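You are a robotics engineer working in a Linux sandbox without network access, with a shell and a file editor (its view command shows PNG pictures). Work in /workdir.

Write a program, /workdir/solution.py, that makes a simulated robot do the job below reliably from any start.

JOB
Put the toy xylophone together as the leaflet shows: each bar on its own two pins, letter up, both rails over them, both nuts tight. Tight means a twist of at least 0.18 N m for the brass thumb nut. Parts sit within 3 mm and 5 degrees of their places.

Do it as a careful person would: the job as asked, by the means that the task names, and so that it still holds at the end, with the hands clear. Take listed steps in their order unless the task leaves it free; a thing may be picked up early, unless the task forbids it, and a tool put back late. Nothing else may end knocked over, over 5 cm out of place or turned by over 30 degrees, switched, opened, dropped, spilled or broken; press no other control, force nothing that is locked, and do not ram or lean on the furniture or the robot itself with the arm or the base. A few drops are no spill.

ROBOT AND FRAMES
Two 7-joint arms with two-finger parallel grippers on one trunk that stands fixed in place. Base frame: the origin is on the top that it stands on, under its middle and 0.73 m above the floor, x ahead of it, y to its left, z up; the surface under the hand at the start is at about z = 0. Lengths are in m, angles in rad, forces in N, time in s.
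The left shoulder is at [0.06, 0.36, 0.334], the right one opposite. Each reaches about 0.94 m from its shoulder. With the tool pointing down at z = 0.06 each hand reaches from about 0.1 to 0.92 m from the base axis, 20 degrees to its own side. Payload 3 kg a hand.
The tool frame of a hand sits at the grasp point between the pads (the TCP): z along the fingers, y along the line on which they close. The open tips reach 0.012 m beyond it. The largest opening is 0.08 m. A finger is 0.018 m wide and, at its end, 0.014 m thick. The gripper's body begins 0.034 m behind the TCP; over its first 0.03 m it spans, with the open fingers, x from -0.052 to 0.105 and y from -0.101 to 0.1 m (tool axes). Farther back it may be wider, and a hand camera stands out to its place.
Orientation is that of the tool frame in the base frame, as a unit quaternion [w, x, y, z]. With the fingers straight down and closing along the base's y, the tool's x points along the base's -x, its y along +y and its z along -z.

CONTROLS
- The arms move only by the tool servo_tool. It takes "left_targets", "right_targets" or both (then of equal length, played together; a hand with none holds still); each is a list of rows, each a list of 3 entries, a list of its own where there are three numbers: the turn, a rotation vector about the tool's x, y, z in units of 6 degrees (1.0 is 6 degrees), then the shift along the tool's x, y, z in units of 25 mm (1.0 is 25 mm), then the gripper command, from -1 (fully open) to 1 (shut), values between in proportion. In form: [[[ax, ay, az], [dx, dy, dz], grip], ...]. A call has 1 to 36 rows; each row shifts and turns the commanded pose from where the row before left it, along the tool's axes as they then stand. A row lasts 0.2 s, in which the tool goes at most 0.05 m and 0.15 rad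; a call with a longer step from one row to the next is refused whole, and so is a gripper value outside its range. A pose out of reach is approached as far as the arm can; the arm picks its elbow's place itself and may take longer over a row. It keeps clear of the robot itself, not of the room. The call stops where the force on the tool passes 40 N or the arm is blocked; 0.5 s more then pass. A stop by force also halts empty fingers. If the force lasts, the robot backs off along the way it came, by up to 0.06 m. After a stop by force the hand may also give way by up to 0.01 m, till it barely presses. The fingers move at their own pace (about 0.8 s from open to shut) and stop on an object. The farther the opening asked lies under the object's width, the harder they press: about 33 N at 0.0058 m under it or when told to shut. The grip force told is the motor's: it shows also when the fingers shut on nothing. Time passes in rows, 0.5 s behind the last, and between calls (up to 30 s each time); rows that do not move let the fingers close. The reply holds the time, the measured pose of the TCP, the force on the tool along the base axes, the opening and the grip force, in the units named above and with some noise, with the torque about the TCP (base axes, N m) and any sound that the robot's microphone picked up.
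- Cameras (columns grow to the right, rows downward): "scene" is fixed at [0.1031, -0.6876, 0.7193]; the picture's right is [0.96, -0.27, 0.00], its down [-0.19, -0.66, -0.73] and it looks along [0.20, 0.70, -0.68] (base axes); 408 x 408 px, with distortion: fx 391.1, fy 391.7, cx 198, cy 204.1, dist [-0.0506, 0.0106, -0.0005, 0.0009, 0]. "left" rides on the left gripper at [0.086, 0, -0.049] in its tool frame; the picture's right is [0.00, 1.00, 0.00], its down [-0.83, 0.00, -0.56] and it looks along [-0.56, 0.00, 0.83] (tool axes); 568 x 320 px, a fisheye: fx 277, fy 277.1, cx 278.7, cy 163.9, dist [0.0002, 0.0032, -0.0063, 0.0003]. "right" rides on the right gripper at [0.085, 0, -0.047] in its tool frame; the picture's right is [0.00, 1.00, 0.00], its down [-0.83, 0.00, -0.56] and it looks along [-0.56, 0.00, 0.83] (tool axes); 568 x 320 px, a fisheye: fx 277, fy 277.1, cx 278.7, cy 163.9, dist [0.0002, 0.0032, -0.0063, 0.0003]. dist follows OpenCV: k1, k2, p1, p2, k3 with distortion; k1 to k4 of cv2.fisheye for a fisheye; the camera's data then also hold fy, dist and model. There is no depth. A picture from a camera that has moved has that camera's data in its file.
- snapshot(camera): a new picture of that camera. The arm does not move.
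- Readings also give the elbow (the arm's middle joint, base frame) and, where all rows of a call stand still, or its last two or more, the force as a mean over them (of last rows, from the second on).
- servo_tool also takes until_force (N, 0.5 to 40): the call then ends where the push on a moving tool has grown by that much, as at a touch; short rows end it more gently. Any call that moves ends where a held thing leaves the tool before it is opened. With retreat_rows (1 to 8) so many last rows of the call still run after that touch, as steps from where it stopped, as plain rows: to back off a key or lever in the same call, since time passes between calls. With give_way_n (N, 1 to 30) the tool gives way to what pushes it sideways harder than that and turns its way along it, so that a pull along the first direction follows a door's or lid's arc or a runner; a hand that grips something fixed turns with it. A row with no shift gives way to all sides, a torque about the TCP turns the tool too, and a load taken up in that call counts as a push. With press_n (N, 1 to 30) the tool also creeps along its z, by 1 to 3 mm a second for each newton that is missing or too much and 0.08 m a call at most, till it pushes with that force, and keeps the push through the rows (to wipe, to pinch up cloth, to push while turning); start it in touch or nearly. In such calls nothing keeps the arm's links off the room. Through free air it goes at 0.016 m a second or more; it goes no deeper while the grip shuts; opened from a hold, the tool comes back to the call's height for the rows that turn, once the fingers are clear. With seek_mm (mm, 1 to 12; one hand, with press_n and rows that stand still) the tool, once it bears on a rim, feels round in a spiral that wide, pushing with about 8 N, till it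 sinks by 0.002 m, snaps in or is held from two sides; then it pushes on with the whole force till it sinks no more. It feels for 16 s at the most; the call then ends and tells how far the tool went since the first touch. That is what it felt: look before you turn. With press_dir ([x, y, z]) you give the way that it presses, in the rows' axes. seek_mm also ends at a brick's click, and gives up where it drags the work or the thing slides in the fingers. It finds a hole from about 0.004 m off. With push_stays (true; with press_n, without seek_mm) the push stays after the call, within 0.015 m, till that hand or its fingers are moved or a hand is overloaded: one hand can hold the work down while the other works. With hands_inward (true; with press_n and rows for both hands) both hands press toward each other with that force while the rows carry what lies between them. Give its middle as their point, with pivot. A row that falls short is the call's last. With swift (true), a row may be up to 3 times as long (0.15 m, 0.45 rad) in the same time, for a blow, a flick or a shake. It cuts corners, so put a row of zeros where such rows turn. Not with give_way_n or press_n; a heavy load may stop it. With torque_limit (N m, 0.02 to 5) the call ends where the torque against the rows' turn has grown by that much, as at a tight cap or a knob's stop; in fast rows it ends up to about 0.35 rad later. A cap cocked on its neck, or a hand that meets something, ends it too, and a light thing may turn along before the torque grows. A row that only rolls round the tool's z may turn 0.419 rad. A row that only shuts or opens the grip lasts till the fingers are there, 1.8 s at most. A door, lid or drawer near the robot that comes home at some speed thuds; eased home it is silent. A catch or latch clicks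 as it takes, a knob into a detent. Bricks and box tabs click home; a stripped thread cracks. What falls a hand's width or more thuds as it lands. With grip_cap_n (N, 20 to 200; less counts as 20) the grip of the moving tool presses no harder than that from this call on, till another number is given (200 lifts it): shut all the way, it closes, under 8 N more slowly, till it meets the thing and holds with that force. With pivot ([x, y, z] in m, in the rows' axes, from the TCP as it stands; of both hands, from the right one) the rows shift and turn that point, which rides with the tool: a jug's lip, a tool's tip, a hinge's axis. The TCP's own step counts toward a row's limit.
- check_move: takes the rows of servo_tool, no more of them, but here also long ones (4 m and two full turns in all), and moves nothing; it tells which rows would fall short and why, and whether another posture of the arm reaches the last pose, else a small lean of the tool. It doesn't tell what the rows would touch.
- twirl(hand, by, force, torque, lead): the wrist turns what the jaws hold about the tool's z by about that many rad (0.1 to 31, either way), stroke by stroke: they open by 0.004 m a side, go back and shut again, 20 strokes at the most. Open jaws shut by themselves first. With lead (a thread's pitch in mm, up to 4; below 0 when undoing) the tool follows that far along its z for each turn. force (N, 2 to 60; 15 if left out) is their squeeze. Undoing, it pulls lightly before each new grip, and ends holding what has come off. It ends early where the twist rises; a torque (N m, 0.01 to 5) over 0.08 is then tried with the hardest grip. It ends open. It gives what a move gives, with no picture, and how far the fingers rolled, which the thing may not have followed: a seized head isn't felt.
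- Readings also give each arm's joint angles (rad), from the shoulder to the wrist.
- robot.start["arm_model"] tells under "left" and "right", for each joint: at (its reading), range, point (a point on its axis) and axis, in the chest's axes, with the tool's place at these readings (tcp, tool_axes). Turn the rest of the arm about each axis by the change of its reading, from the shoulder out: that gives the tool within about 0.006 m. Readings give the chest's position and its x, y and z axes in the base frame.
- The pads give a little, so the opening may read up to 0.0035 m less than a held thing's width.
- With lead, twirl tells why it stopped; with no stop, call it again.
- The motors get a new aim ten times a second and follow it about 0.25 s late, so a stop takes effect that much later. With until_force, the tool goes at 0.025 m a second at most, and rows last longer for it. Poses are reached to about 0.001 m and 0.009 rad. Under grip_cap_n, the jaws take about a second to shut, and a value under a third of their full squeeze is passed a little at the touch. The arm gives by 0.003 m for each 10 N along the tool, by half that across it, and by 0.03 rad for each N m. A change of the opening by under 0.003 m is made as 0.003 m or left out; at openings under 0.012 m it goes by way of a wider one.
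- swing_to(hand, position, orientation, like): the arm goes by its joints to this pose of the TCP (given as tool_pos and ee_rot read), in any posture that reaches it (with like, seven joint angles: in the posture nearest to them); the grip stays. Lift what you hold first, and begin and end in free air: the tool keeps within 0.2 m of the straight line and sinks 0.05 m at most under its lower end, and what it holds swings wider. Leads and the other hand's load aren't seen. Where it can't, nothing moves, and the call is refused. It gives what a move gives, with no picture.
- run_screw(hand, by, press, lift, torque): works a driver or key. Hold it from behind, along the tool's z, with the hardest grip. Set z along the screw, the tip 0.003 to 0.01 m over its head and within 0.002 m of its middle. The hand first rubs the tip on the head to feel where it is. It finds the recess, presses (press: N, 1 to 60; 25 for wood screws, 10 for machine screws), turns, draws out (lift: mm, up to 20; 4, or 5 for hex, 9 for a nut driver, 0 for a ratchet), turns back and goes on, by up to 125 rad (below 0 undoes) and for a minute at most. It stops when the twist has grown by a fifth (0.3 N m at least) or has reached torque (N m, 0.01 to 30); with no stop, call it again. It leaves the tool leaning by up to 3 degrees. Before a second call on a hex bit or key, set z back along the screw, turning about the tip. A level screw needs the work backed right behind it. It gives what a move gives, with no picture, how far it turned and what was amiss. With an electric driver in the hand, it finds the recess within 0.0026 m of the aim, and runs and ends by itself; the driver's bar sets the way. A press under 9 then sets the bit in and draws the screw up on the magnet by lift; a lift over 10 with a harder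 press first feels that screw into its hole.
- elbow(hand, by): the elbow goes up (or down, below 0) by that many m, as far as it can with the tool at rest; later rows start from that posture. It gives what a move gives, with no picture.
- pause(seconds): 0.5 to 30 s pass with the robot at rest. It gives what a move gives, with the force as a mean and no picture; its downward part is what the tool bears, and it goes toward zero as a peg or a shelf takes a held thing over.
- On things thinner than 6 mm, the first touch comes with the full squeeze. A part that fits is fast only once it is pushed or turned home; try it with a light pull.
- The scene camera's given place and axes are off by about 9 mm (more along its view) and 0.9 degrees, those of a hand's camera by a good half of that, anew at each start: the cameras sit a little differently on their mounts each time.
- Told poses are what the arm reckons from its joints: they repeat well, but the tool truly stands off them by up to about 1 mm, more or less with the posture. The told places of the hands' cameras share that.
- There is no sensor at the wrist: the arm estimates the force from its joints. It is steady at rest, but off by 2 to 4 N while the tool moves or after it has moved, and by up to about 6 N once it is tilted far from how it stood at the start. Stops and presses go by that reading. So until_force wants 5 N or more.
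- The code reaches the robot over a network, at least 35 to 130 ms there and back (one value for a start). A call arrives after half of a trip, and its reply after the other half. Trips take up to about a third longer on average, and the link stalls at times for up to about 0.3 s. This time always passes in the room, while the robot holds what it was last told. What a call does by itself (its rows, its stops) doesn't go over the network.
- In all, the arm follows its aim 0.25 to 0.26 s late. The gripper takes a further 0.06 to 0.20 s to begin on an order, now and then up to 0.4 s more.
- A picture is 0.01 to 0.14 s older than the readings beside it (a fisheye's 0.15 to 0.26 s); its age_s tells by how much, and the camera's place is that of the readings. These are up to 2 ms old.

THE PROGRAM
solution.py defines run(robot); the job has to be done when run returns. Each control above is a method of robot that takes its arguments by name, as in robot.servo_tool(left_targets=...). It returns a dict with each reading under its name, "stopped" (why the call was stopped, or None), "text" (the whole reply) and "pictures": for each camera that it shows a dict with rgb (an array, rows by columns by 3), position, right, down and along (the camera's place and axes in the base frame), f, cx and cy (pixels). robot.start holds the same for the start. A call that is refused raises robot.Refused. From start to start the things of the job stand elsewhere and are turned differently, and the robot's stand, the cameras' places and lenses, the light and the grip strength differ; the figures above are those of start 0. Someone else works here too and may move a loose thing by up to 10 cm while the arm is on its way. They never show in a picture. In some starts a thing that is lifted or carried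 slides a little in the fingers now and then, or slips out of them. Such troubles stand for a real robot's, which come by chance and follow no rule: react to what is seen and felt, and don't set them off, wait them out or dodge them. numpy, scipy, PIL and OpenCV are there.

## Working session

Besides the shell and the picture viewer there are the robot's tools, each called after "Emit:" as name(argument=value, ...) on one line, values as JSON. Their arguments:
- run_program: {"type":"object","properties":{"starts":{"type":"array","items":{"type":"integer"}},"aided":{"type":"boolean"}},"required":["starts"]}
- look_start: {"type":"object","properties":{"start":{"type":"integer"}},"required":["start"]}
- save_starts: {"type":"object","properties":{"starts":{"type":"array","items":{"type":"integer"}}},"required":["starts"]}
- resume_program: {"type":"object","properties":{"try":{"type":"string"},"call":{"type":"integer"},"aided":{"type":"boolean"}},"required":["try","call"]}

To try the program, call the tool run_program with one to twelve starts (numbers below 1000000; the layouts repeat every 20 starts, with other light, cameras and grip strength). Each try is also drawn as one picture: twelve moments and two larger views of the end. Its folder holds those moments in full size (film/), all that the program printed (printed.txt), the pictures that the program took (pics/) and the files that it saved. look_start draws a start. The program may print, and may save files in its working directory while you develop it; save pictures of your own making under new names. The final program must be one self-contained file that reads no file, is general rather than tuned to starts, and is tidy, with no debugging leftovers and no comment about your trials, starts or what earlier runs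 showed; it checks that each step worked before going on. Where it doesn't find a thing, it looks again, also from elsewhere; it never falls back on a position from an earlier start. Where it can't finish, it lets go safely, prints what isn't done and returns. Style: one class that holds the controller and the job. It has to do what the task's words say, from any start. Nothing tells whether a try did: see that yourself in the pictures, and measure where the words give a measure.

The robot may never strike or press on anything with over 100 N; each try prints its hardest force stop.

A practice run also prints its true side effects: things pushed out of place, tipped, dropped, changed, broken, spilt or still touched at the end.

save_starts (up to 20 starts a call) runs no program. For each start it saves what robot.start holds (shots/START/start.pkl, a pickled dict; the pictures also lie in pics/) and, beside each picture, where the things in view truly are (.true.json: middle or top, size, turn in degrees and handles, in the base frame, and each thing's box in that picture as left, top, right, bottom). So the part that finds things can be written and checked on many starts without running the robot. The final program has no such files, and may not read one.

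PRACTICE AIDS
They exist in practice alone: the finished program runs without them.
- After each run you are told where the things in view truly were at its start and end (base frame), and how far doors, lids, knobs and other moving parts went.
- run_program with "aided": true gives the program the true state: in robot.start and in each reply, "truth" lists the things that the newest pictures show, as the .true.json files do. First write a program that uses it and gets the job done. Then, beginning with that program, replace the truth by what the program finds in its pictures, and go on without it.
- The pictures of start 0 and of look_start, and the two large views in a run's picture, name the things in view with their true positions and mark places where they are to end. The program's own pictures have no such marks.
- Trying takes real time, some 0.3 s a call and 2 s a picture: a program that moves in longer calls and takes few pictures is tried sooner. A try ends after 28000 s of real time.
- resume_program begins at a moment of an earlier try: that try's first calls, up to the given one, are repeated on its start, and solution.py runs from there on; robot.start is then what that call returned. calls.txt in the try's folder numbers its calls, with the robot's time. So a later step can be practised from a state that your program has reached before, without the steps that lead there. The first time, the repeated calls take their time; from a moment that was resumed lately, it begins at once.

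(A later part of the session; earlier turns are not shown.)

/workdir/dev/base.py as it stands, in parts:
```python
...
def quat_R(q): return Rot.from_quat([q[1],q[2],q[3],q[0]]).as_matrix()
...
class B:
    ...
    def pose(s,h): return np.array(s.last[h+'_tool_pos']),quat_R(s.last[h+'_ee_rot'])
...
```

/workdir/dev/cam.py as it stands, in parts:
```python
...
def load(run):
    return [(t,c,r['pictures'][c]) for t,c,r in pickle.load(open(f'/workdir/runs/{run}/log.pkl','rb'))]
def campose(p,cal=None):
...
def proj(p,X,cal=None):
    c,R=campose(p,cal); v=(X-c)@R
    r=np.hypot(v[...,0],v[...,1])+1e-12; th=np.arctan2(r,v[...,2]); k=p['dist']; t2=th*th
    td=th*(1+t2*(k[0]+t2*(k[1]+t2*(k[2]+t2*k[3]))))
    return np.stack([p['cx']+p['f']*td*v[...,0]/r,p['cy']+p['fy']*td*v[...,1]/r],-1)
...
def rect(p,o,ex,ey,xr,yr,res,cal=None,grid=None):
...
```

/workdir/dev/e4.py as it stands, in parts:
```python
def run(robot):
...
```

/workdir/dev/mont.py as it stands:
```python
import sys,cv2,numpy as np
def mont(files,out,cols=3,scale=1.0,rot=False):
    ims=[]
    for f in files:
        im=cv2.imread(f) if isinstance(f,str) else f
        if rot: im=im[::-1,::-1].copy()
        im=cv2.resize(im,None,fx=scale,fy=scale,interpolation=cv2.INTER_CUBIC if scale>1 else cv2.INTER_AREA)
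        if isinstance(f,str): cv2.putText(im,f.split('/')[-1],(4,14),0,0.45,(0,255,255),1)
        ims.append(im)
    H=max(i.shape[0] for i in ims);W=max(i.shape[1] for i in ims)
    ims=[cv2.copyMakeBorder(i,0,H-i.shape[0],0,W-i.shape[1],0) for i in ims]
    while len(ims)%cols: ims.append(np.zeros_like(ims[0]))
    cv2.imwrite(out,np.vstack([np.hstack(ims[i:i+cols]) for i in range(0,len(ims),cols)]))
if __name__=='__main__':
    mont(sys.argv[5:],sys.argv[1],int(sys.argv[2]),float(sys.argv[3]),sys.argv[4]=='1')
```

```bash
cd /workdir; ls runs; grep -h "reach" runs/*/out.txt | cut -c1-250 | tail -8; cat > /tmp/t.py <<'EOF'
import sys,glob; sys.path.insert(0,'dev')
from cam import *; from mont import mont; from base import quat_R
np.set_printoptions(precision=4,suppress=True,linewidth=200)
ims=[]
for r in sorted(glob.glob('runs/*'))[-6:]:
    L=pickle.load(open(r+'/log.pkl','rb'))[1:]
    for i in (0,5,7): ims.append(L[i][2]['pictures'][L[i][1]]['rgb'][...,::-1].copy())
for t,c,r in L:
    p=r['pictures'][c]; s=r['state']; R=quat_R(s[c+'_ee_rot']); print(c,R.T@(p['position']-s[c+'_tool_pos']),R.T@p['along'],R.T@p['right'])
mont(ims,'/tmp/a.png',3,1)
EOF
python3 /tmp/t.py
```

```text
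002_start7
003_start0
004_start0
005_start0
006_start1
006_start11
006_start15
006_start5
006_start6
006_start7
   q [-0.646, 0.07, 0.853, 2.892, 2.876, -0.209, 0.463] [('right hand out of reach, approached as far as the arm can', 'row 1 (row 1: joint 5 at its end (1 is at the shoulder); short by 0.006 m and 0.0 rad)')]
   q [-0.777, 0.068, 0.991, 2.897, 2.864, -0.215, 0.485] [('right hand out of reach, approached as far as the arm can', "row 1 (row 1: the arm would meet the robot's body; short by 0.004 m and 0.0 rad)")]
left [ 0.0861  0.0006 -0.0497] [-0.5628 -0.0001  0.8266] [0.001  1.     0.0009]
left [ 0.0857  0.0007 -0.0494] [-0.5608 -0.0031  0.8279] [-0.0011  1.      0.0029]
left [ 0.0869  0.0005 -0.0492] [-0.5638 -0.001   0.8259] [0.0007 0.9999 0.0017]
left [ 0.0867 -0.0007 -0.0494] [-0.5623  0.0025  0.827 ] [ 0.0019  1.     -0.0016]
left [ 0.0857  0.0008 -0.0498] [-0.5614 -0.0019  0.8275] [-0.0005  1.      0.002 ]
right [ 0.0862  0.0002 -0.0489] [-0.5626 -0.0018  0.8267] [0.0005 1.     0.0025]
right [ 0.0864  0.0002 -0.0487] [-0.5622 -0.002   0.8271] [-0.0015  1.      0.0014]
right [ 0.0864  0.0003 -0.0489] [-0.5614  0.0018  0.8276] [ 0.0003  1.     -0.0019]
right [ 0.0855  0.0002 -0.0492] [-0.5607  0.0028  0.8279] [ 0.0006  1.0001 -0.003 ]
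right [ 0.0863  0.0004 -0.0487] [-0.5629 -0.0016  0.8265] [-0.0006  1.0001  0.0015]
```

View /tmp/a.png

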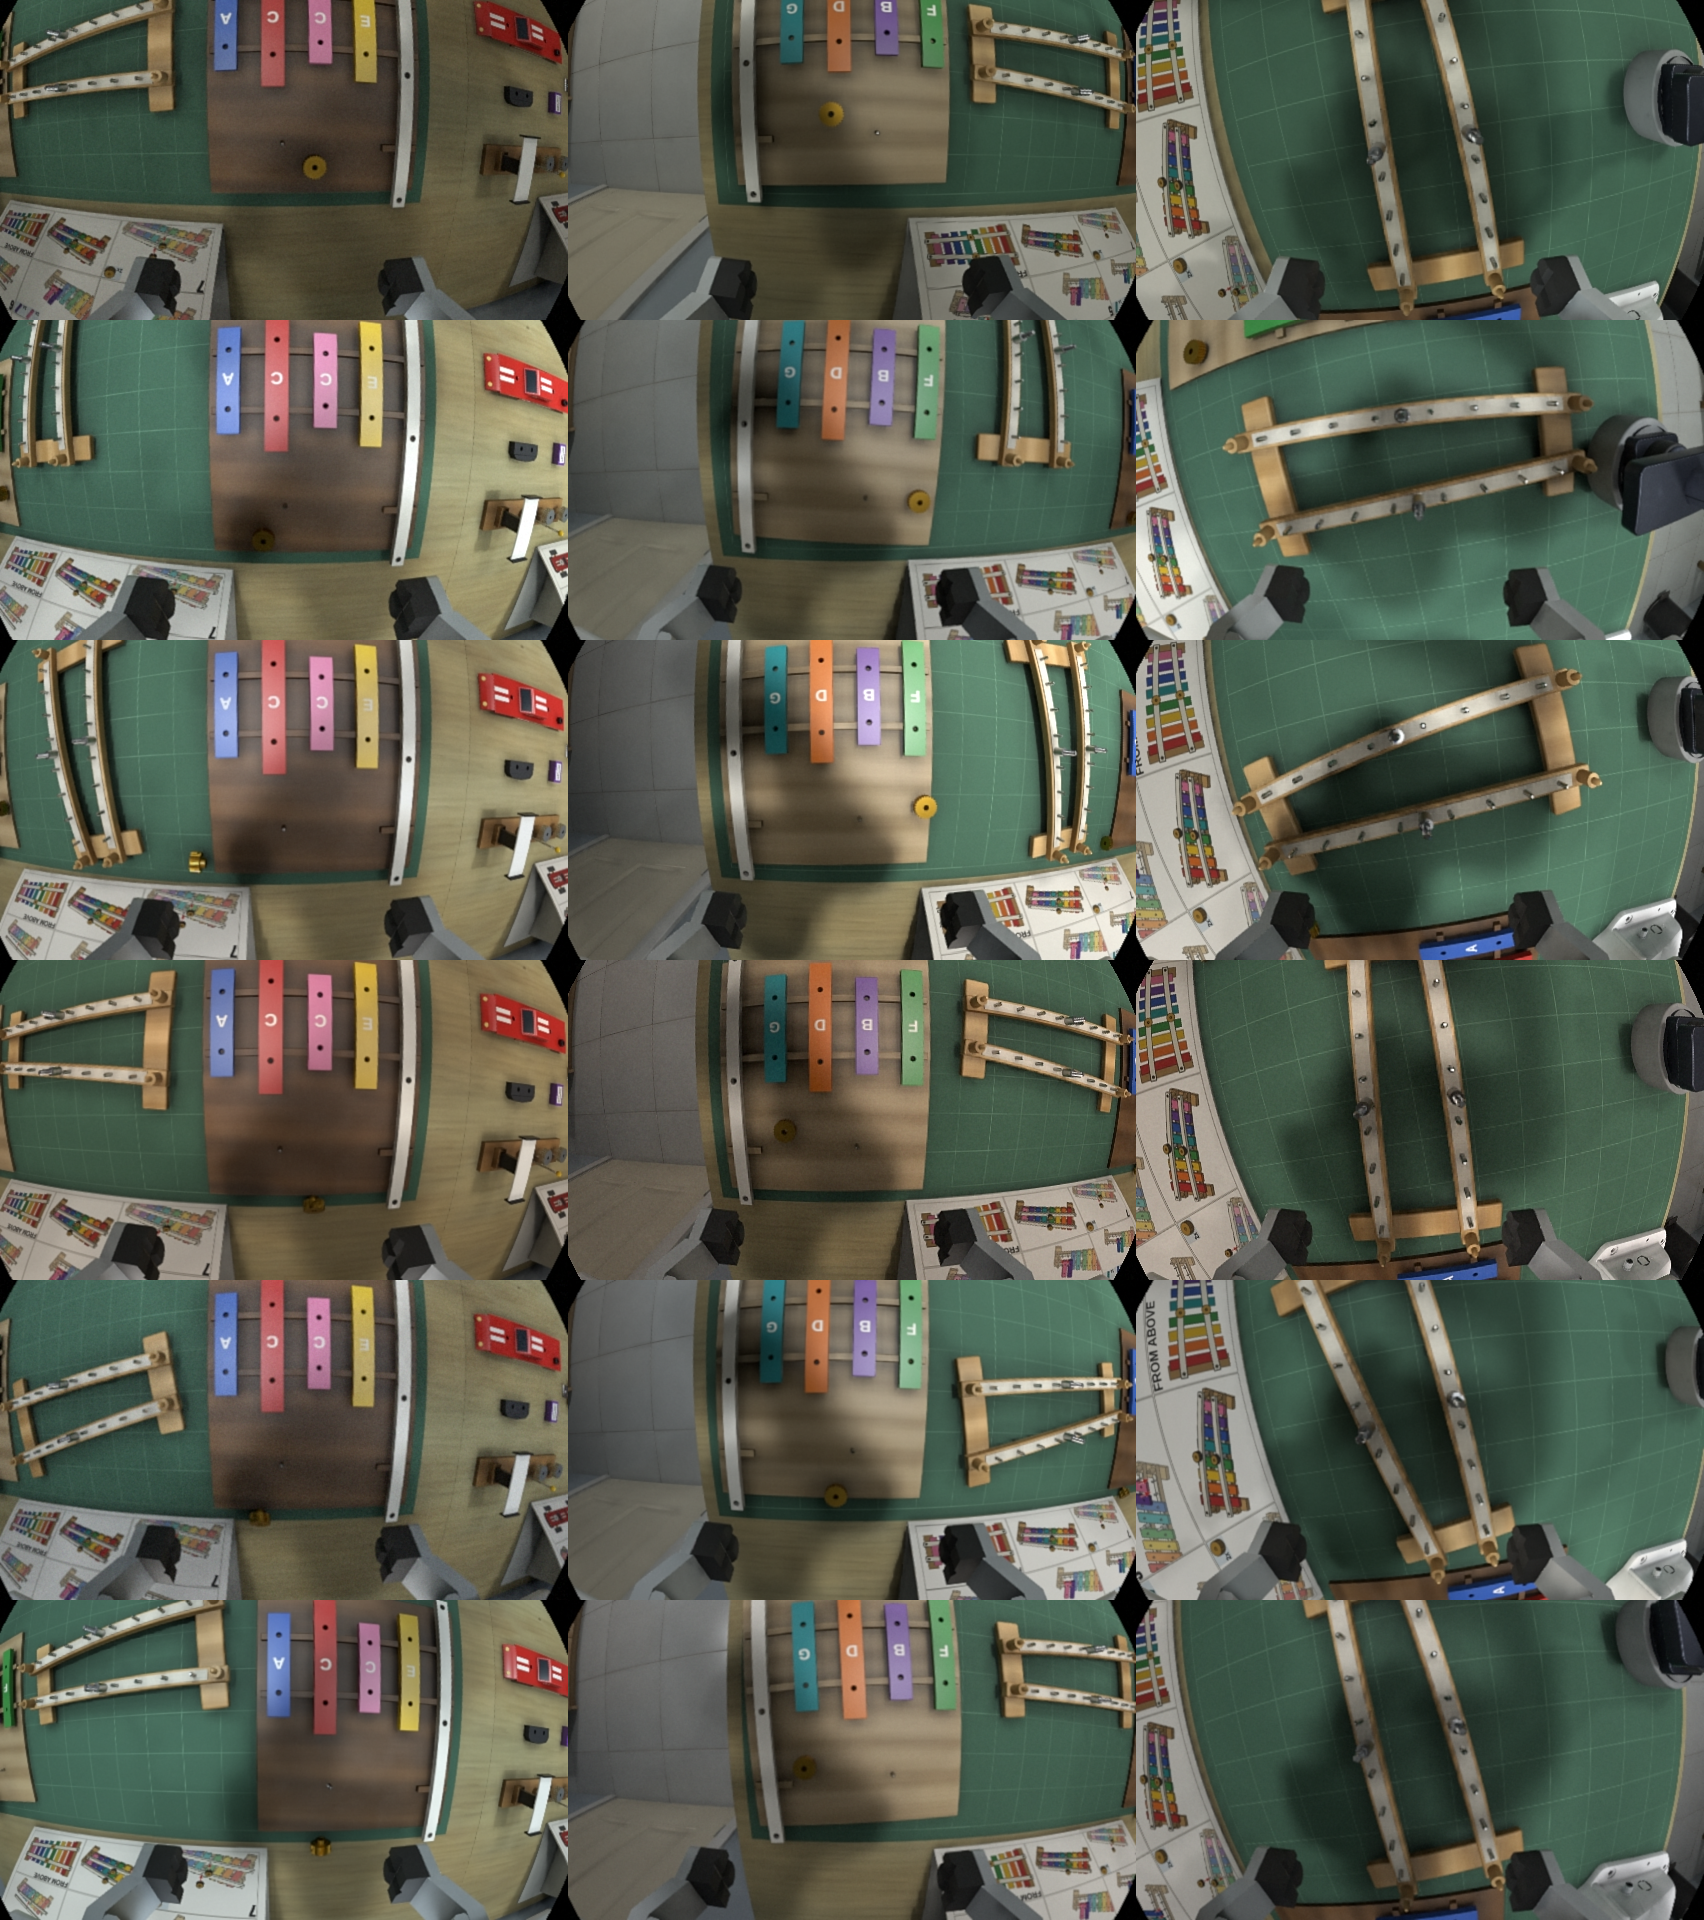

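```bash
cd /workdir
cat > /tmp/t.py <<'EOF'
import sys,glob; sys.path.insert(0,'dev')
from cam import *; from mont import mont
ims=[]
for s,X in((5,[0.5,0.326,0.011]),(6,[0.5,0.259,0.011]),(7,[0.507,0.328,0.013]),(15,[0.474,0.182,0.013])):
    L=pickle.load(open(f'runs/006_start{s}/log.pkl','rb'))[1:]
    for i in (0,4):
        p=L[i][2]['pictures']['left']; u=proj(p,np.array(X))
        im=cv2.getRectSubPix(p['rgb'],(56,56),tuple(u))[...,::-1]
        ims.append(cv2.resize(np.clip((im/255.)**0.7*300,0,255).astype(np.uint8),None,fx=6,fy=6,interpolation=cv2.INTER_CUBIC))
mont(ims,'/tmp/a.png',4,1)
EOF
python3 /tmp/t.py
```

```text
(no output)
```

View /tmp/a.png

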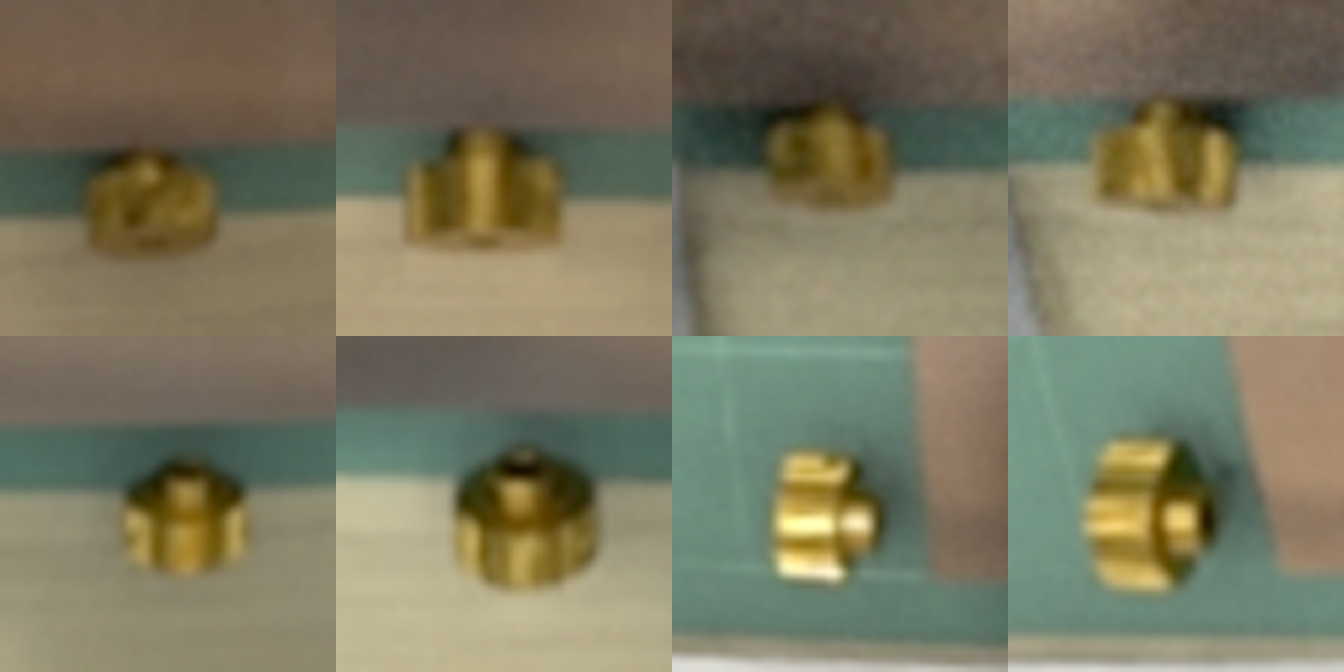

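```bash
cd /workdir
cat > dev/vis0.py <<'EOF'
import numpy as np, cv2
from types import SimpleNamespace as Record
from scipy.spatial.transform import Rotation
UP=np.array([0,0,1.])
def turn(v): return Rotation.from_rotvec(v).as_matrix()
def unit(v): return v/(np.linalg.norm(v,axis=-1,keepdims=True)+1e-12)
def pixels(lens,v):
    r=np.hypot(v[...,0],v[...,1])+1e-12; th=np.arctan2(r,v[...,2]); k=lens['dist']; t2=th*th
    td=th*(1+t2*(k[0]+t2*(k[1]+t2*(k[2]+t2*k[3]))))/r
    return np.stack([lens['cx']+lens['f']*td*v[...,0],lens['cy']+lens['fy']*td*v[...,1]],-1)
def box(c,size,stuff,yaw=0.,rnd=0.,edges='all'):
    return Record(c=np.array(c,float),half=np.array(size,float)/2,R=turn([0,0,yaw]),stuff=stuff,rnd=rnd,edges=edges)
def rod(x,y,z0,z1,d,stuff): return box([x,y,(z0+z1)/2],[d,d,z1-z0],stuff,0,d/2,'rod')
def outline(boxes,eye,gap=0.004):
    P,T,N,M=[],[],[],[]
    for k,b in enumerate(boxes):
        e=b.R.T@(eye-b.c)
        if b.edges=='rod':
            n=unit(np.cross(e,UP)); segs=[(np.zeros(3),2,s*n) for s in(-1,1)]
        else:
            segs=[]
            for a in range(3):
                i,j=(a+1)%3,(a+2)%3
                for si in(-1,1):
                    for sj in(-1,1):
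                        m=np.zeros(3); m[i],m[j]=si,sj
                        if b.edges=='flat' and (m[2]<=0): continue
                        p=m*(b.half-b.rnd)
                        if b.edges!='flat' and (si*(e[i]-p[i])>0)==(sj*(e[j]-p[j])>0): continue
                        n=unit(np.cross(e-p,np.eye(3)[a])); 
                        segs.append((p,a,n*np.sign(n@(m*(1-UP) if b.edges=='flat' else m))))
        for p,a,n in segs:
            L=b.half[a]-(0.002 if b.edges=='rod' else 0.0015+b.rnd)
            if L<=0: continue
            cnt=int(np.ceil(2*L/(gap if L>0.04 else gap/2)+0.137))
            t=np.eye(3)[a]; pts=p+b.rnd*n+np.linspace(-L,L,cnt)[:,None]*t
            P.append(pts@b.R.T+b.c); T.append(np.tile(b.R@t,(cnt,1))); N.append(np.tile(b.R@n,(cnt,1))); M+= [k]*cnt
    return np.vstack(P),np.vstack(T),np.vstack(N),np.array(M)
def hits(eye,pts,C,R,H):
    """ray parameter at which the ray eye->pts enters each box (inf if it misses)"""
    o=np.einsum('bji,bj->bi',R,eye-C)[:,None]; d=(pts-eye)@R
    d=np.where(np.abs(d)<1e-9,1e-9,d)
    t1,t2=(-H[:,None]-o)/d,(H[:,None]-o)/d
    a,b=np.minimum(t1,t2).max(2),np.maximum(t1,t2).min(2)
    return np.where((a<b)&(b>0),a,np.inf)
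def fingers(o):
    return [b for s in(-1,1) for b in (box([0,s*(o/2+0.009),0.001],[0.024,0.022,0.028],'x'),box([0,s*(o/2+0.02),-0.025],[0.03,0.04,0.04],'x'))]
EOF
cat > dev/geo.py <<'EOF'
import sys,glob,pickle; sys.path.insert(0,'/workdir/dev')
from vis0 import *; from base import quat_R; from mont import mont
from scipy.optimize import least_squares
np.set_printoptions(precision=2,suppress=True,linewidth=200)
G0=dict(y0=34.8,slope=58,bl=312,bw=18,bz0=12,bz1=26,fl=270,fw=12,fz=27.5,cx0=-129,cx1=129,cw=30,cl0=160,cl1=120,rnd=1.0,px=147,pd=14,pind=4,sd=10,p1=20.5,p2=53.5,p3=86.5,p4=119.5,dd=7,td=5)
def frame(g):
    g={k:v/1000 for k,v in g.items()}; B=[]
    for s in(-1,1):
        y=lambda x:s*(g['y0']-g['slope']*x); a=-s*np.arctan(g['slope'])
        B.append(box([0,y(0),(g['bz0']+g['bz1'])/2],[g['bl'],g['bw'],g['bz1']-g['bz0']],'wood',a,g['rnd']))
        B.append(box([0,y(0),(g['fz']+g['bz1'])/2],[g['fl'],g['fw'],g['fz']-g['bz1']],'felt',a,0,'flat'))
        for e in(-1,1):
            B.append(rod(e*g['px'],y(e*g['px']),g['bz1'],0.045,g['pd'],'wood'))
            B.append(rod(e*g['px'],y(e*g['px']),0.045,0.053,g['dd'],'wood'))
            for k in('p1','p2','p3','p4'): B.append(rod(e*g[k],y(e*g[k]),g['fz'],0.040,g['pind'],'steel'))
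        B.append(rod(0,y(0),g['fz'],0.045,g['sd'],'steel')); B.append(rod(0,y(0),0.046,0.068,g['td'],'steel'))
    B.append(box([g['cx0'],0,g['bz0']/2],[g['cw'],g['cl0'],g['bz0']],'wood',0,g['rnd']))
    B.append(box([g['cx1'],0,g['bz0']/2],[g['cw'],g['cl1'],g['bz0']],'wood',0,g['rnd']))
    return B
def cam(sh,cal,jit):
    R=sh.R@turn((cal[3:]+jit[3:])/1000); return sh.c+sh.R@(cal[:3]+jit[:3])/1000,R
shots=[]; runs={}
def add(run,pose,tags):
    L=pickle.load(open(f'/workdir/runs/{run}/log.pkl','rb'))
    key=run.split('_')[1]; runs[key]=pose
    for t,c,r in L:
        if t in tags:
            p=r['pictures'][c]; R=Rotation.from_matrix(np.stack([p['right'],p['down'],p['along']],1)).as_matrix()
            Rt=R@np.array([[0,-.827,-.562],[1,0,0],[0,-.562,.827]]).T
            shots.append(Record(p=p,rgb=p['rgb'].astype(np.float32),c=np.array(p['position']),R=R,run=key,cam=key+c,Rt=Rt,pt=p['position']-Rt@[0.086,0,-0.049],state=r.get('state'),hand=c))
add('003_start0',[266,20,6.],['frame']); add('005_start0',[266,20,6.],['frame'])
for s in(1,5,6,7,11,15):
    T=[t for t in pickle.load(open(f'/workdir/runs/006_start{s}/log.pkl','rb'))[0][2]['truth'] if 'frame' in t['name']][0]
    add(f'006_start{s}',[T['centre'][0]*1000,T['centre'][1]*1000,T['yaw']],['cal'])
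truth={k:list(v) for k,v in runs.items()}
cals={s.cam:np.zeros(6) for s in shots}; jit=[np.zeros(6) for s in shots]; g=dict(G0)
def pts(sh,g,pose,cal,j,eye0=None):
    c,R=cam(sh,cal,j); Rf=turn([0,0,np.radians(pose[2])]); pf=np.array([pose[0],pose[1],0])/1000
    e=Rf.T@(c-pf); P,T,N,M=outline(frame(g),e if eye0 is None else eye0)
    return (P@Rf.T+pf-c)@R,T@Rf.T@R,N@Rf.T@R,M,e,P,N
def measure(sh,g,pose,cal,j,K):
    V,T,N,M,e,P,Nl=pts(sh,g,pose,cal,j); B=frame(g); st=np.array([B[m].stuff for m in M])
    u=pixels(sh.p,V); t=unit(pixels(sh.p,V+1e-4*T)-u); n=t[:,::-1]*[1,-1]; n*=np.sign(np.sum(n*(pixels(sh.p,V+1e-4*N)-u),1))[:,None]
    C=np.array([b.c for b in B]);RR=np.array([b.R for b in B]);H=np.array([b.half-(0.15*b.rnd*(1-UP) if b.edges=='rod' else 0) for b in B]); bs=np.array([b.stuff for b in B])
    ok=np.ones(len(P),bool); behind=None
    for off in(-0.001,0.001):
        h=hits(e,P+off*Nl,C,RR,H); h[M,np.arange(len(M))]=np.inf; ok&=h.min(0)>0.999
    behind=np.where(np.isfinite(h.min(0)),bs[h.argmin(0)],'mat'); ok&=behind!=st
    F=fingers(0.08); W=V@sh.R.T+sh.c
    ok&=hits(sh.Rt.T@(sh.c-sh.pt),(W-sh.pt)@sh.Rt,np.array([b.c for b in F]),np.array([b.R for b in F]),np.array([b.half for b in F])).min(0)>1
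    ok&=(u[:,0]>4)&(u[:,0]<563)&(u[:,1]>4)&(u[:,1]<315)&(np.hypot(u[:,0]-279,u[:,1]-164)<285)
    s=np.arange(-K-3,K+4)
    xy=(u[:,None,None]+s[None,:,None,None]*n[:,None,None]+np.array([-1,0,1])[None,None,:,None]*t[:,None,None]).astype(np.float32)
    c=cv2.remap(sh.rgb,xy[...,0].reshape(len(u),-1),xy[...,1].reshape(len(u),-1),cv2.INTER_CUBIC).reshape(len(u),len(s),3,3).mean(2)
    gr=np.linalg.norm(c[:,2:]-c[:,:-2],axis=2); L=np.log(np.maximum(c,0)+8); dl=L[:,1:-5]-L[:,5:-1]
    w=np.where((st=='wood')[:,None],np.where((behind=='felt')[:,None],dl[...,0]-dl[...,2],dl[...,0]-dl[...,1])/0.3,np.where((st=='felt')[:,None],np.where((behind=='mat')[:,None],dl[...,0]/0.5,(dl[...,2]-dl[...,0])/0.3),np.where((behind=='felt')[:,None],-dl.mean(2)/0.3,np.where((behind=='wood')[:,None],(dl[...,2]-dl[...,0])/0.3,(dl[...,0]-dl[...,1])/0.3))))
    a,b,d=gr[:,1:-3],gr[:,2:-2],gr[:,3:-1]
    sc=((b>=a)&(b>d))*np.clip(w,0,1)*b/(b+20)*np.exp(-0.5*(s[3:-3]/(0.6*K))**2)
    i=sc.argmax(1); r=np.arange(len(i)); off=s[3:-3][i]+0.5*(a-d)[r,i]/np.minimum((a-2*b+d)[r,i],-1e-6)
    ok&=sc[r,i]>0.15
    return Record(ok=ok,tgt=u+off[:,None]*n,n=n,w=sc[r,i],e=e,u=u,off=off,st=st)
if __name__=='__main__':
  for it,(K,freeg) in enumerate([(14,0),(12,0),(10,0),(8,0),(6,1),(6,1),(4,1),(4,1),(3,1),(2,1),(2,1)]):
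    keys=[k for k in g if freeg and k not in()]; ck=list(cals); rk=list(runs)
    n=len(keys)+6*len(ck)+3*len(rk)+6*len(shots); Hm=np.zeros((n,n)); bv=np.zeros(n); allr=[]
    for si,sh in enumerate(shots):
        m=measure(sh,g,runs[sh.run],cals[sh.cam],jit[si],K); sh.m=m
        def res(g,pose,cal,j): 
            V=pts(sh,g,pose,cal,j,m.e)[0]; return np.sum((pixels(sh.p,V)-m.tgt)*m.n,1)[m.ok]
        a=[g,np.array(runs[sh.run],float),cals[sh.cam],jit[si]]; r0=res(*a); J=[];idx=[]
        for ki,k in enumerate(keys): J.append((res({**g,k:g[k]+1e-5},*a[1:])-r0)/1e-5); idx.append(ki)
        for k in range(6): J.append((res(g,a[1],a[2]+1e-5*np.eye(6)[k],a[3])-r0)/1e-5); idx.append(len(keys)+6*ck.index(sh.cam)+k)
        for k in range(6): J.append(J[len(keys)+k]); idx.append(len(keys)+6*len(ck)+3*len(rk)+6*si+k)
        for k in range(3): J.append((res(g,a[1]+1e-5*np.eye(3)[k],a[2],a[3])-r0)/1e-5); idx.append(len(keys)+6*len(ck)+3*rk.index(sh.run)+k)
        J=np.array(J).T; w=m.w[m.ok]/(1+(r0/(0.25*K))**2)/4
        Hm[np.ix_(idx,idx)]+=J.T@(w[:,None]*J); bv[idx]+=J.T@(w*r0); allr.append(r0)
    x=np.r_[[g[k]-G0[k] for k in keys],np.concatenate([cals[k] for k in ck]),np.concatenate([np.array(runs[k])-truth[k] for k in rk]),np.concatenate(jit)]
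    sg=np.r_[[3.]*len(keys),np.tile([4,4,4,8,8,8],len(ck)),np.tile([.5,.5,.5],len(rk)),np.tile([.4,.4,.4,1.5,1.5,1.5],len(shots))]
    dx=-np.linalg.solve(Hm+np.diag(1/sg**2),bv+x/sg**2); i=0
    for k in keys: g[k]+=dx[i]; i+=1
    for k in ck: cals[k]=cals[k]+dx[i:i+6]; i+=6
    for k in rk: runs[k]=np.array(runs[k])+dx[i:i+3]; i+=3
    for k in range(len(shots)): jit[k]=jit[k]+dx[i:i+6]; i+=6
    r=np.concatenate(allr); print(it,K,len(r),np.median(np.abs(r)).round(2),flush=True)
  print({k:round(float(v),2) for k,v in g.items()})
  for k in cals: print(k,cals[k])
  for k in runs: print(k,runs[k]-truth[k])
  print('jitter',np.std(jit,0))
  pickle.dump((g,cals,runs,jit),open('/tmp/geo.pkl','wb'))
  ims=[]
  for si in(4,6,12,14):
    sh=shots[si]; im=cv2.resize(sh.p['rgb'][...,::-1],None,fx=2.8,fy=2.8,interpolation=cv2.INTER_CUBIC)
    for u,o in zip(sh.m.u,sh.m.ok): cv2.circle(im,tuple(((u+.5)*2.8-.5).round().astype(int)),1,(0,255,0) if o else (0,0,255),-1)
    ims.append(im[(330 if si!=14 else 100):][:560 if si!=14 else 560])
  mont(ims[:2]+ims[3:],'/tmp/a.png',1,1)
EOF
time python3 dev/geo.py
```

```text
0 14 39167 3.13
1 12 40991 0.84
2 10 41119 0.53
3 8 40845 0.42
4 6 39827 0.35
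5 6 39714 0.22
6 4 39055 0.19
7 4 40581 0.18
8 3 40205 0.17
9 2 39137 0.17
10 2 37557 0.16
{'y0': 34.79, 'slope': 57.89, 'bl': 312.06, 'bw': 17.7, 'bz0': 12.31, 'bz1': 26.42, 'fl': 268.05, 'fw': 12.04, 'fz': 28.53, 'cx0': -135.21, 'cx1': 135.32, 'cw': 30.84, 'cl0': 159.12, 'cl1': 119.29, 'rnd': 1.97, 'px': 145.68, 'pd': 12.65, 'pind': 4.26, 'sd': 10.63, 'p1': 20.48, 'p2': 53.5, 'p3': 86.46, 'p4': 119.47, 'dd': 6.08, 'td': 5.85}
start0left [ 1.68  4.43  3.29  3.83 -1.35  7.11]
start0right [  1.81  -0.37 -13.25  -9.77  -3.95  -4.6 ]
start1left [ 0.02 -5.17  3.91 -8.65  5.3   2.66]
start1right [-5.91 -2.63  7.54 -1.32  3.61 -7.16]
start5left [ 1.37 -3.56 14.71  0.15 10.08 -1.6 ]
start5right [ 4.24 -2.29 -2.66 -0.26 -0.73  6.58]
start6left [ 0.28 -0.33  0.48 -2.4   5.64  3.16]
start6right [ 3.39  1.9   2.87  1.79  0.63 -0.12]
start7left [-2.94  0.7   0.88  6.08 -3.18 -0.76]
start7right [ 4.42 -0.06  4.57  2.39 -0.28 -0.03]
start11left [-0.65 -1.7  12.   -4.42 -2.92 -2.06]
start11right [ 4.58 -0.17 -0.54  6.03 -5.67 -2.39]
start15left [-0.83 -3.48  7.58 -1.46  2.41  6.16]
start15right [ 1.35 -2.77  0.23 -2.3   7.21  0.56]
start0 [-0.76 -0.72  0.12]
start1 [-0.04 -0.   -0.52]
start5 [0.65 0.16 0.22]
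start6 [-0.01  0.04  0.11]
start7 [-0.09 -0.58  0.03]
start11 [ 0.34 -0.52 -0.11]
start15 [-0.23 -0.39  0.27]
jitter [0.18 0.2  0.1  0.6  0.63 0.62]
real	1m3.704s
user	1m44.524s
sys	0m0.394s
```

View /tmp/a.png

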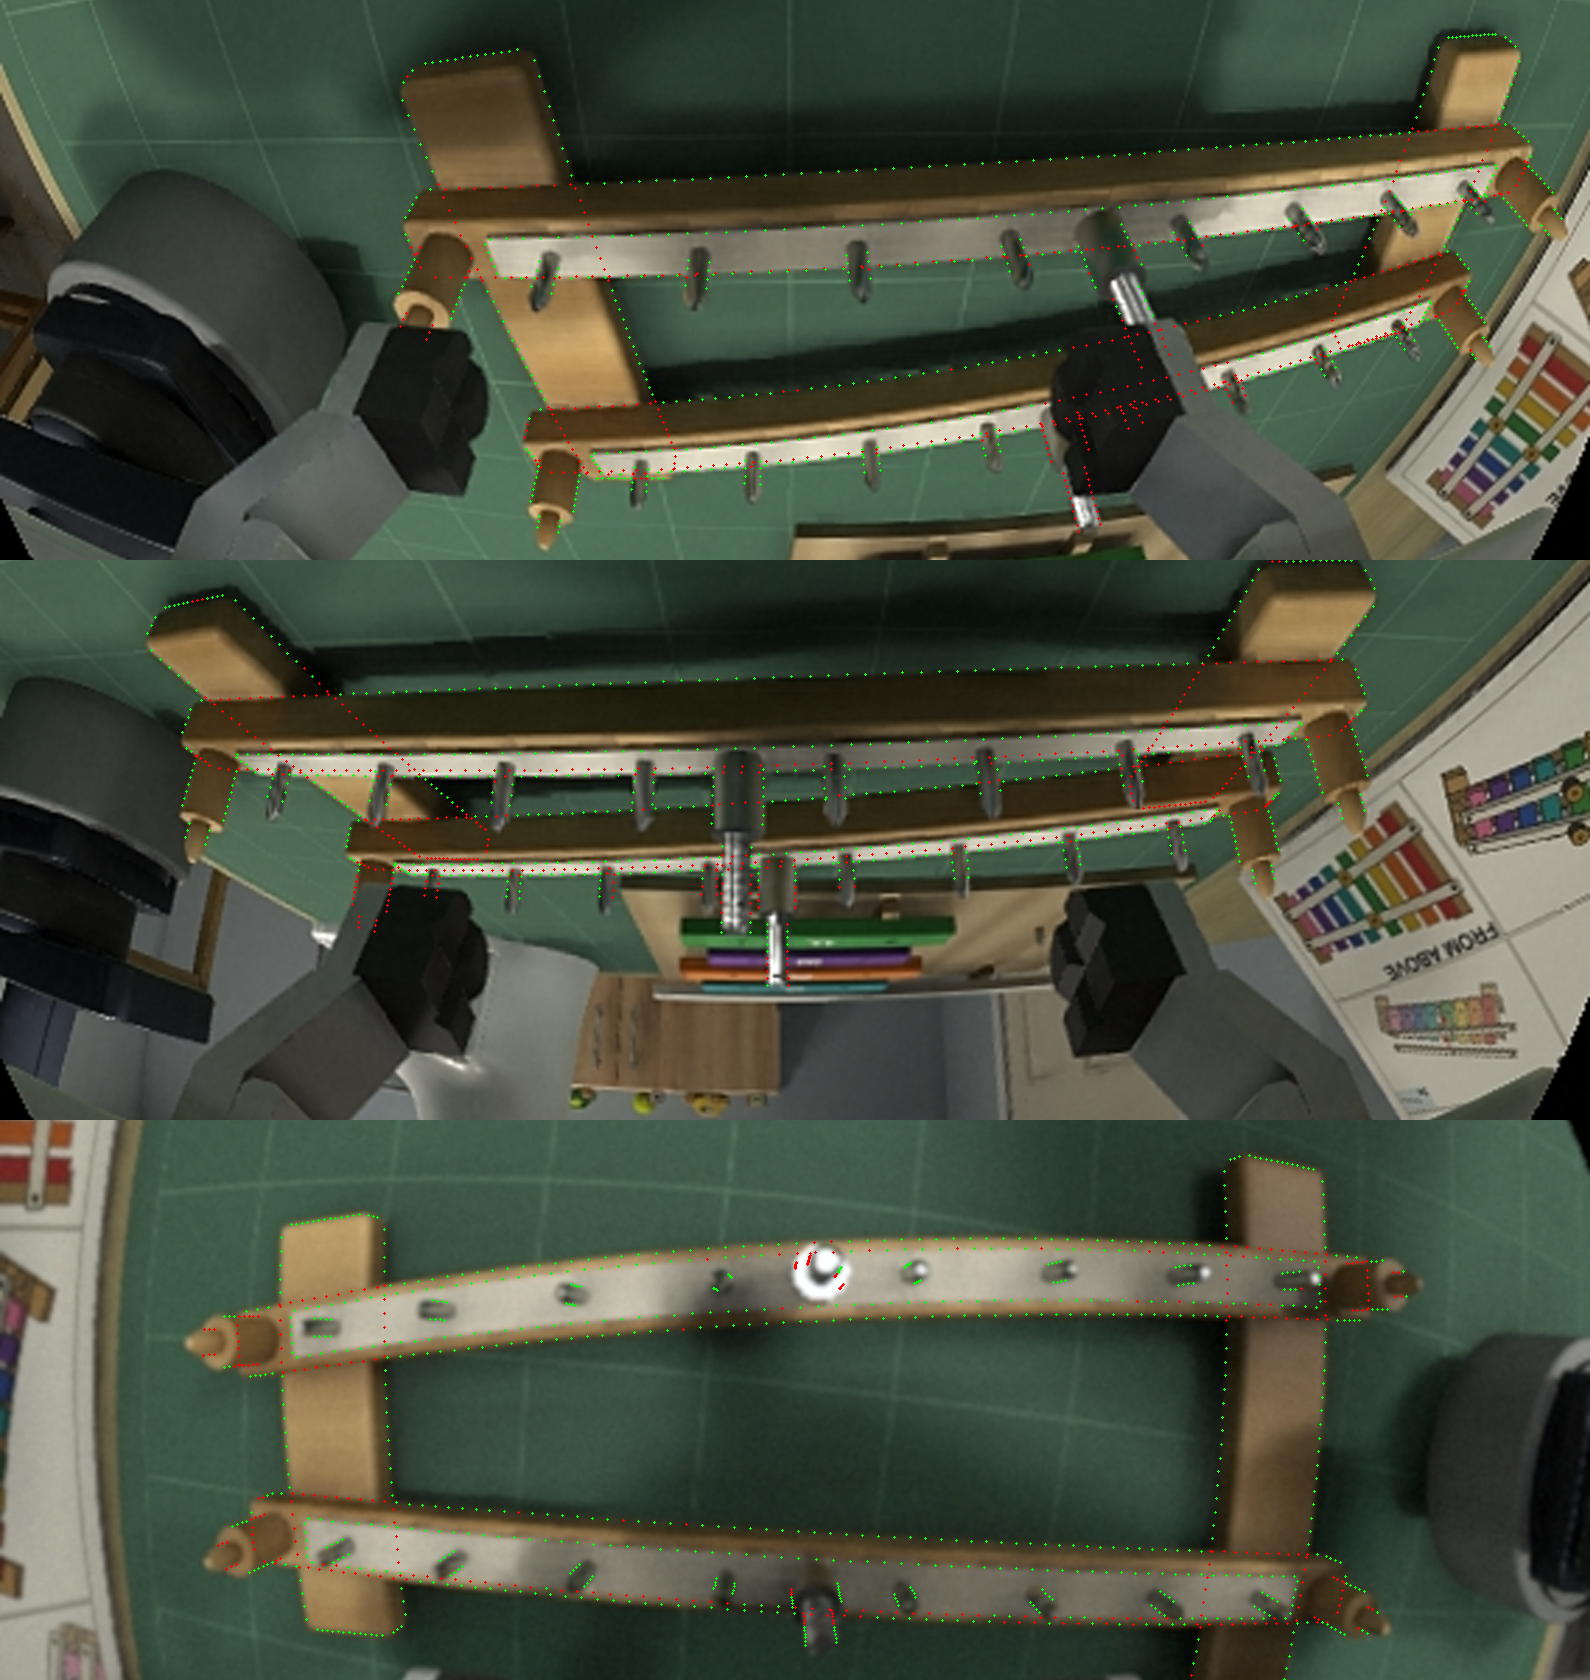

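```bash
cd /workdir
cat > /tmp/t.py <<'EOF'
import sys; sys.path.insert(0,'dev')
from cam import *
g,cals,runs,jit=pickle.load(open('/tmp/geo.pkl','rb'))
A=load('005_start0'); L2=[p for t,c,p in load('003_start0') if t=='frame']
P=runs['start0']; a=np.radians(P[2]); ex=np.array([np.cos(a),np.sin(a),0]); ey=np.array([-np.sin(a),np.cos(a),0]); ez=np.array([0,0,1.]); o=np.array([P[0],P[1],0])/1000
b=a-np.arctan(0.0579); e2=np.array([np.cos(b),np.sin(b),0]); cl=cals['start0left']/1000; cr=cals['start0right']/1000
def R(*a,**k):
    im=rect(*a,**k); return im
ims=[R(L2[6],o+ey*0.0348,e2,ez,(-0.16,0.04),(0.02,0.075),0.000125,cl+jit[6]/1000,grid=0.005)]
a=np.radians(-4); ex=np.array([np.cos(a),np.sin(a),0]); ey=np.array([-np.sin(a),np.cos(a),0])
bars=[p for t,c,p in A if t=='bars']; rail=[p for t,c,p in A if t=='rail']; nut=[p for t,c,p in A if t=='nut']
ims.append(R(bars[1],np.array([0.281,-0.262,0.025]),ex,ey,(-0.1,0.1),(-0.02,0.02),0.000125,cr,grid=0.005))
ims.append(R(rail[1],np.array([0.332,-0.365,0.025]),ex,ey,(-0.03,0.17),(-0.015,0.015),0.000125,cr,grid=0.005))
ims.append(R(rail[0],np.array([0.332,-0.365,0.025]),ex,ey,(-0.03,0.17),(-0.015,0.015),0.000125,cr,grid=0.005))
L=pickle.load(open('runs/006_start15/log.pkl','rb'))[1:]; c15=cals['start15left']/1000
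n=[R(nut[2],np.array([0.496,-0.284,0.018]),ex,ey,(-0.025,0.025),(-0.02,0.02),0.000125,cr,grid=0.005),R(nut[1],np.array([0.496,-0.284,0.0]),ey,ez,(-0.025,0.025),(-0.01,0.03),0.000125,cr,grid=0.005)]
X,Y=np.eye(3)[:2]
n+=[R(L[i][2]['pictures']['left'],np.array([0.474,0.182,0.013]),X,Y,(-0.025,0.025),(-0.02,0.02),0.000125,c15,grid=0.005) for i in(0,4)]
ims.append(np.hstack([i[:320,:400] for i in n]))
cv2.imwrite('/tmp/a.png',np.vstack([np.clip((i[:,:1600]/255.)**0.8*280,0,255) for i in ims]))
EOF
python3 /tmp/t.py
```

```text
[ WARN:0@0.377] global loadsave.cpp:1063 imwrite_ Unsupported depth image for selected encoder is fallbacked to CV_8U.
```

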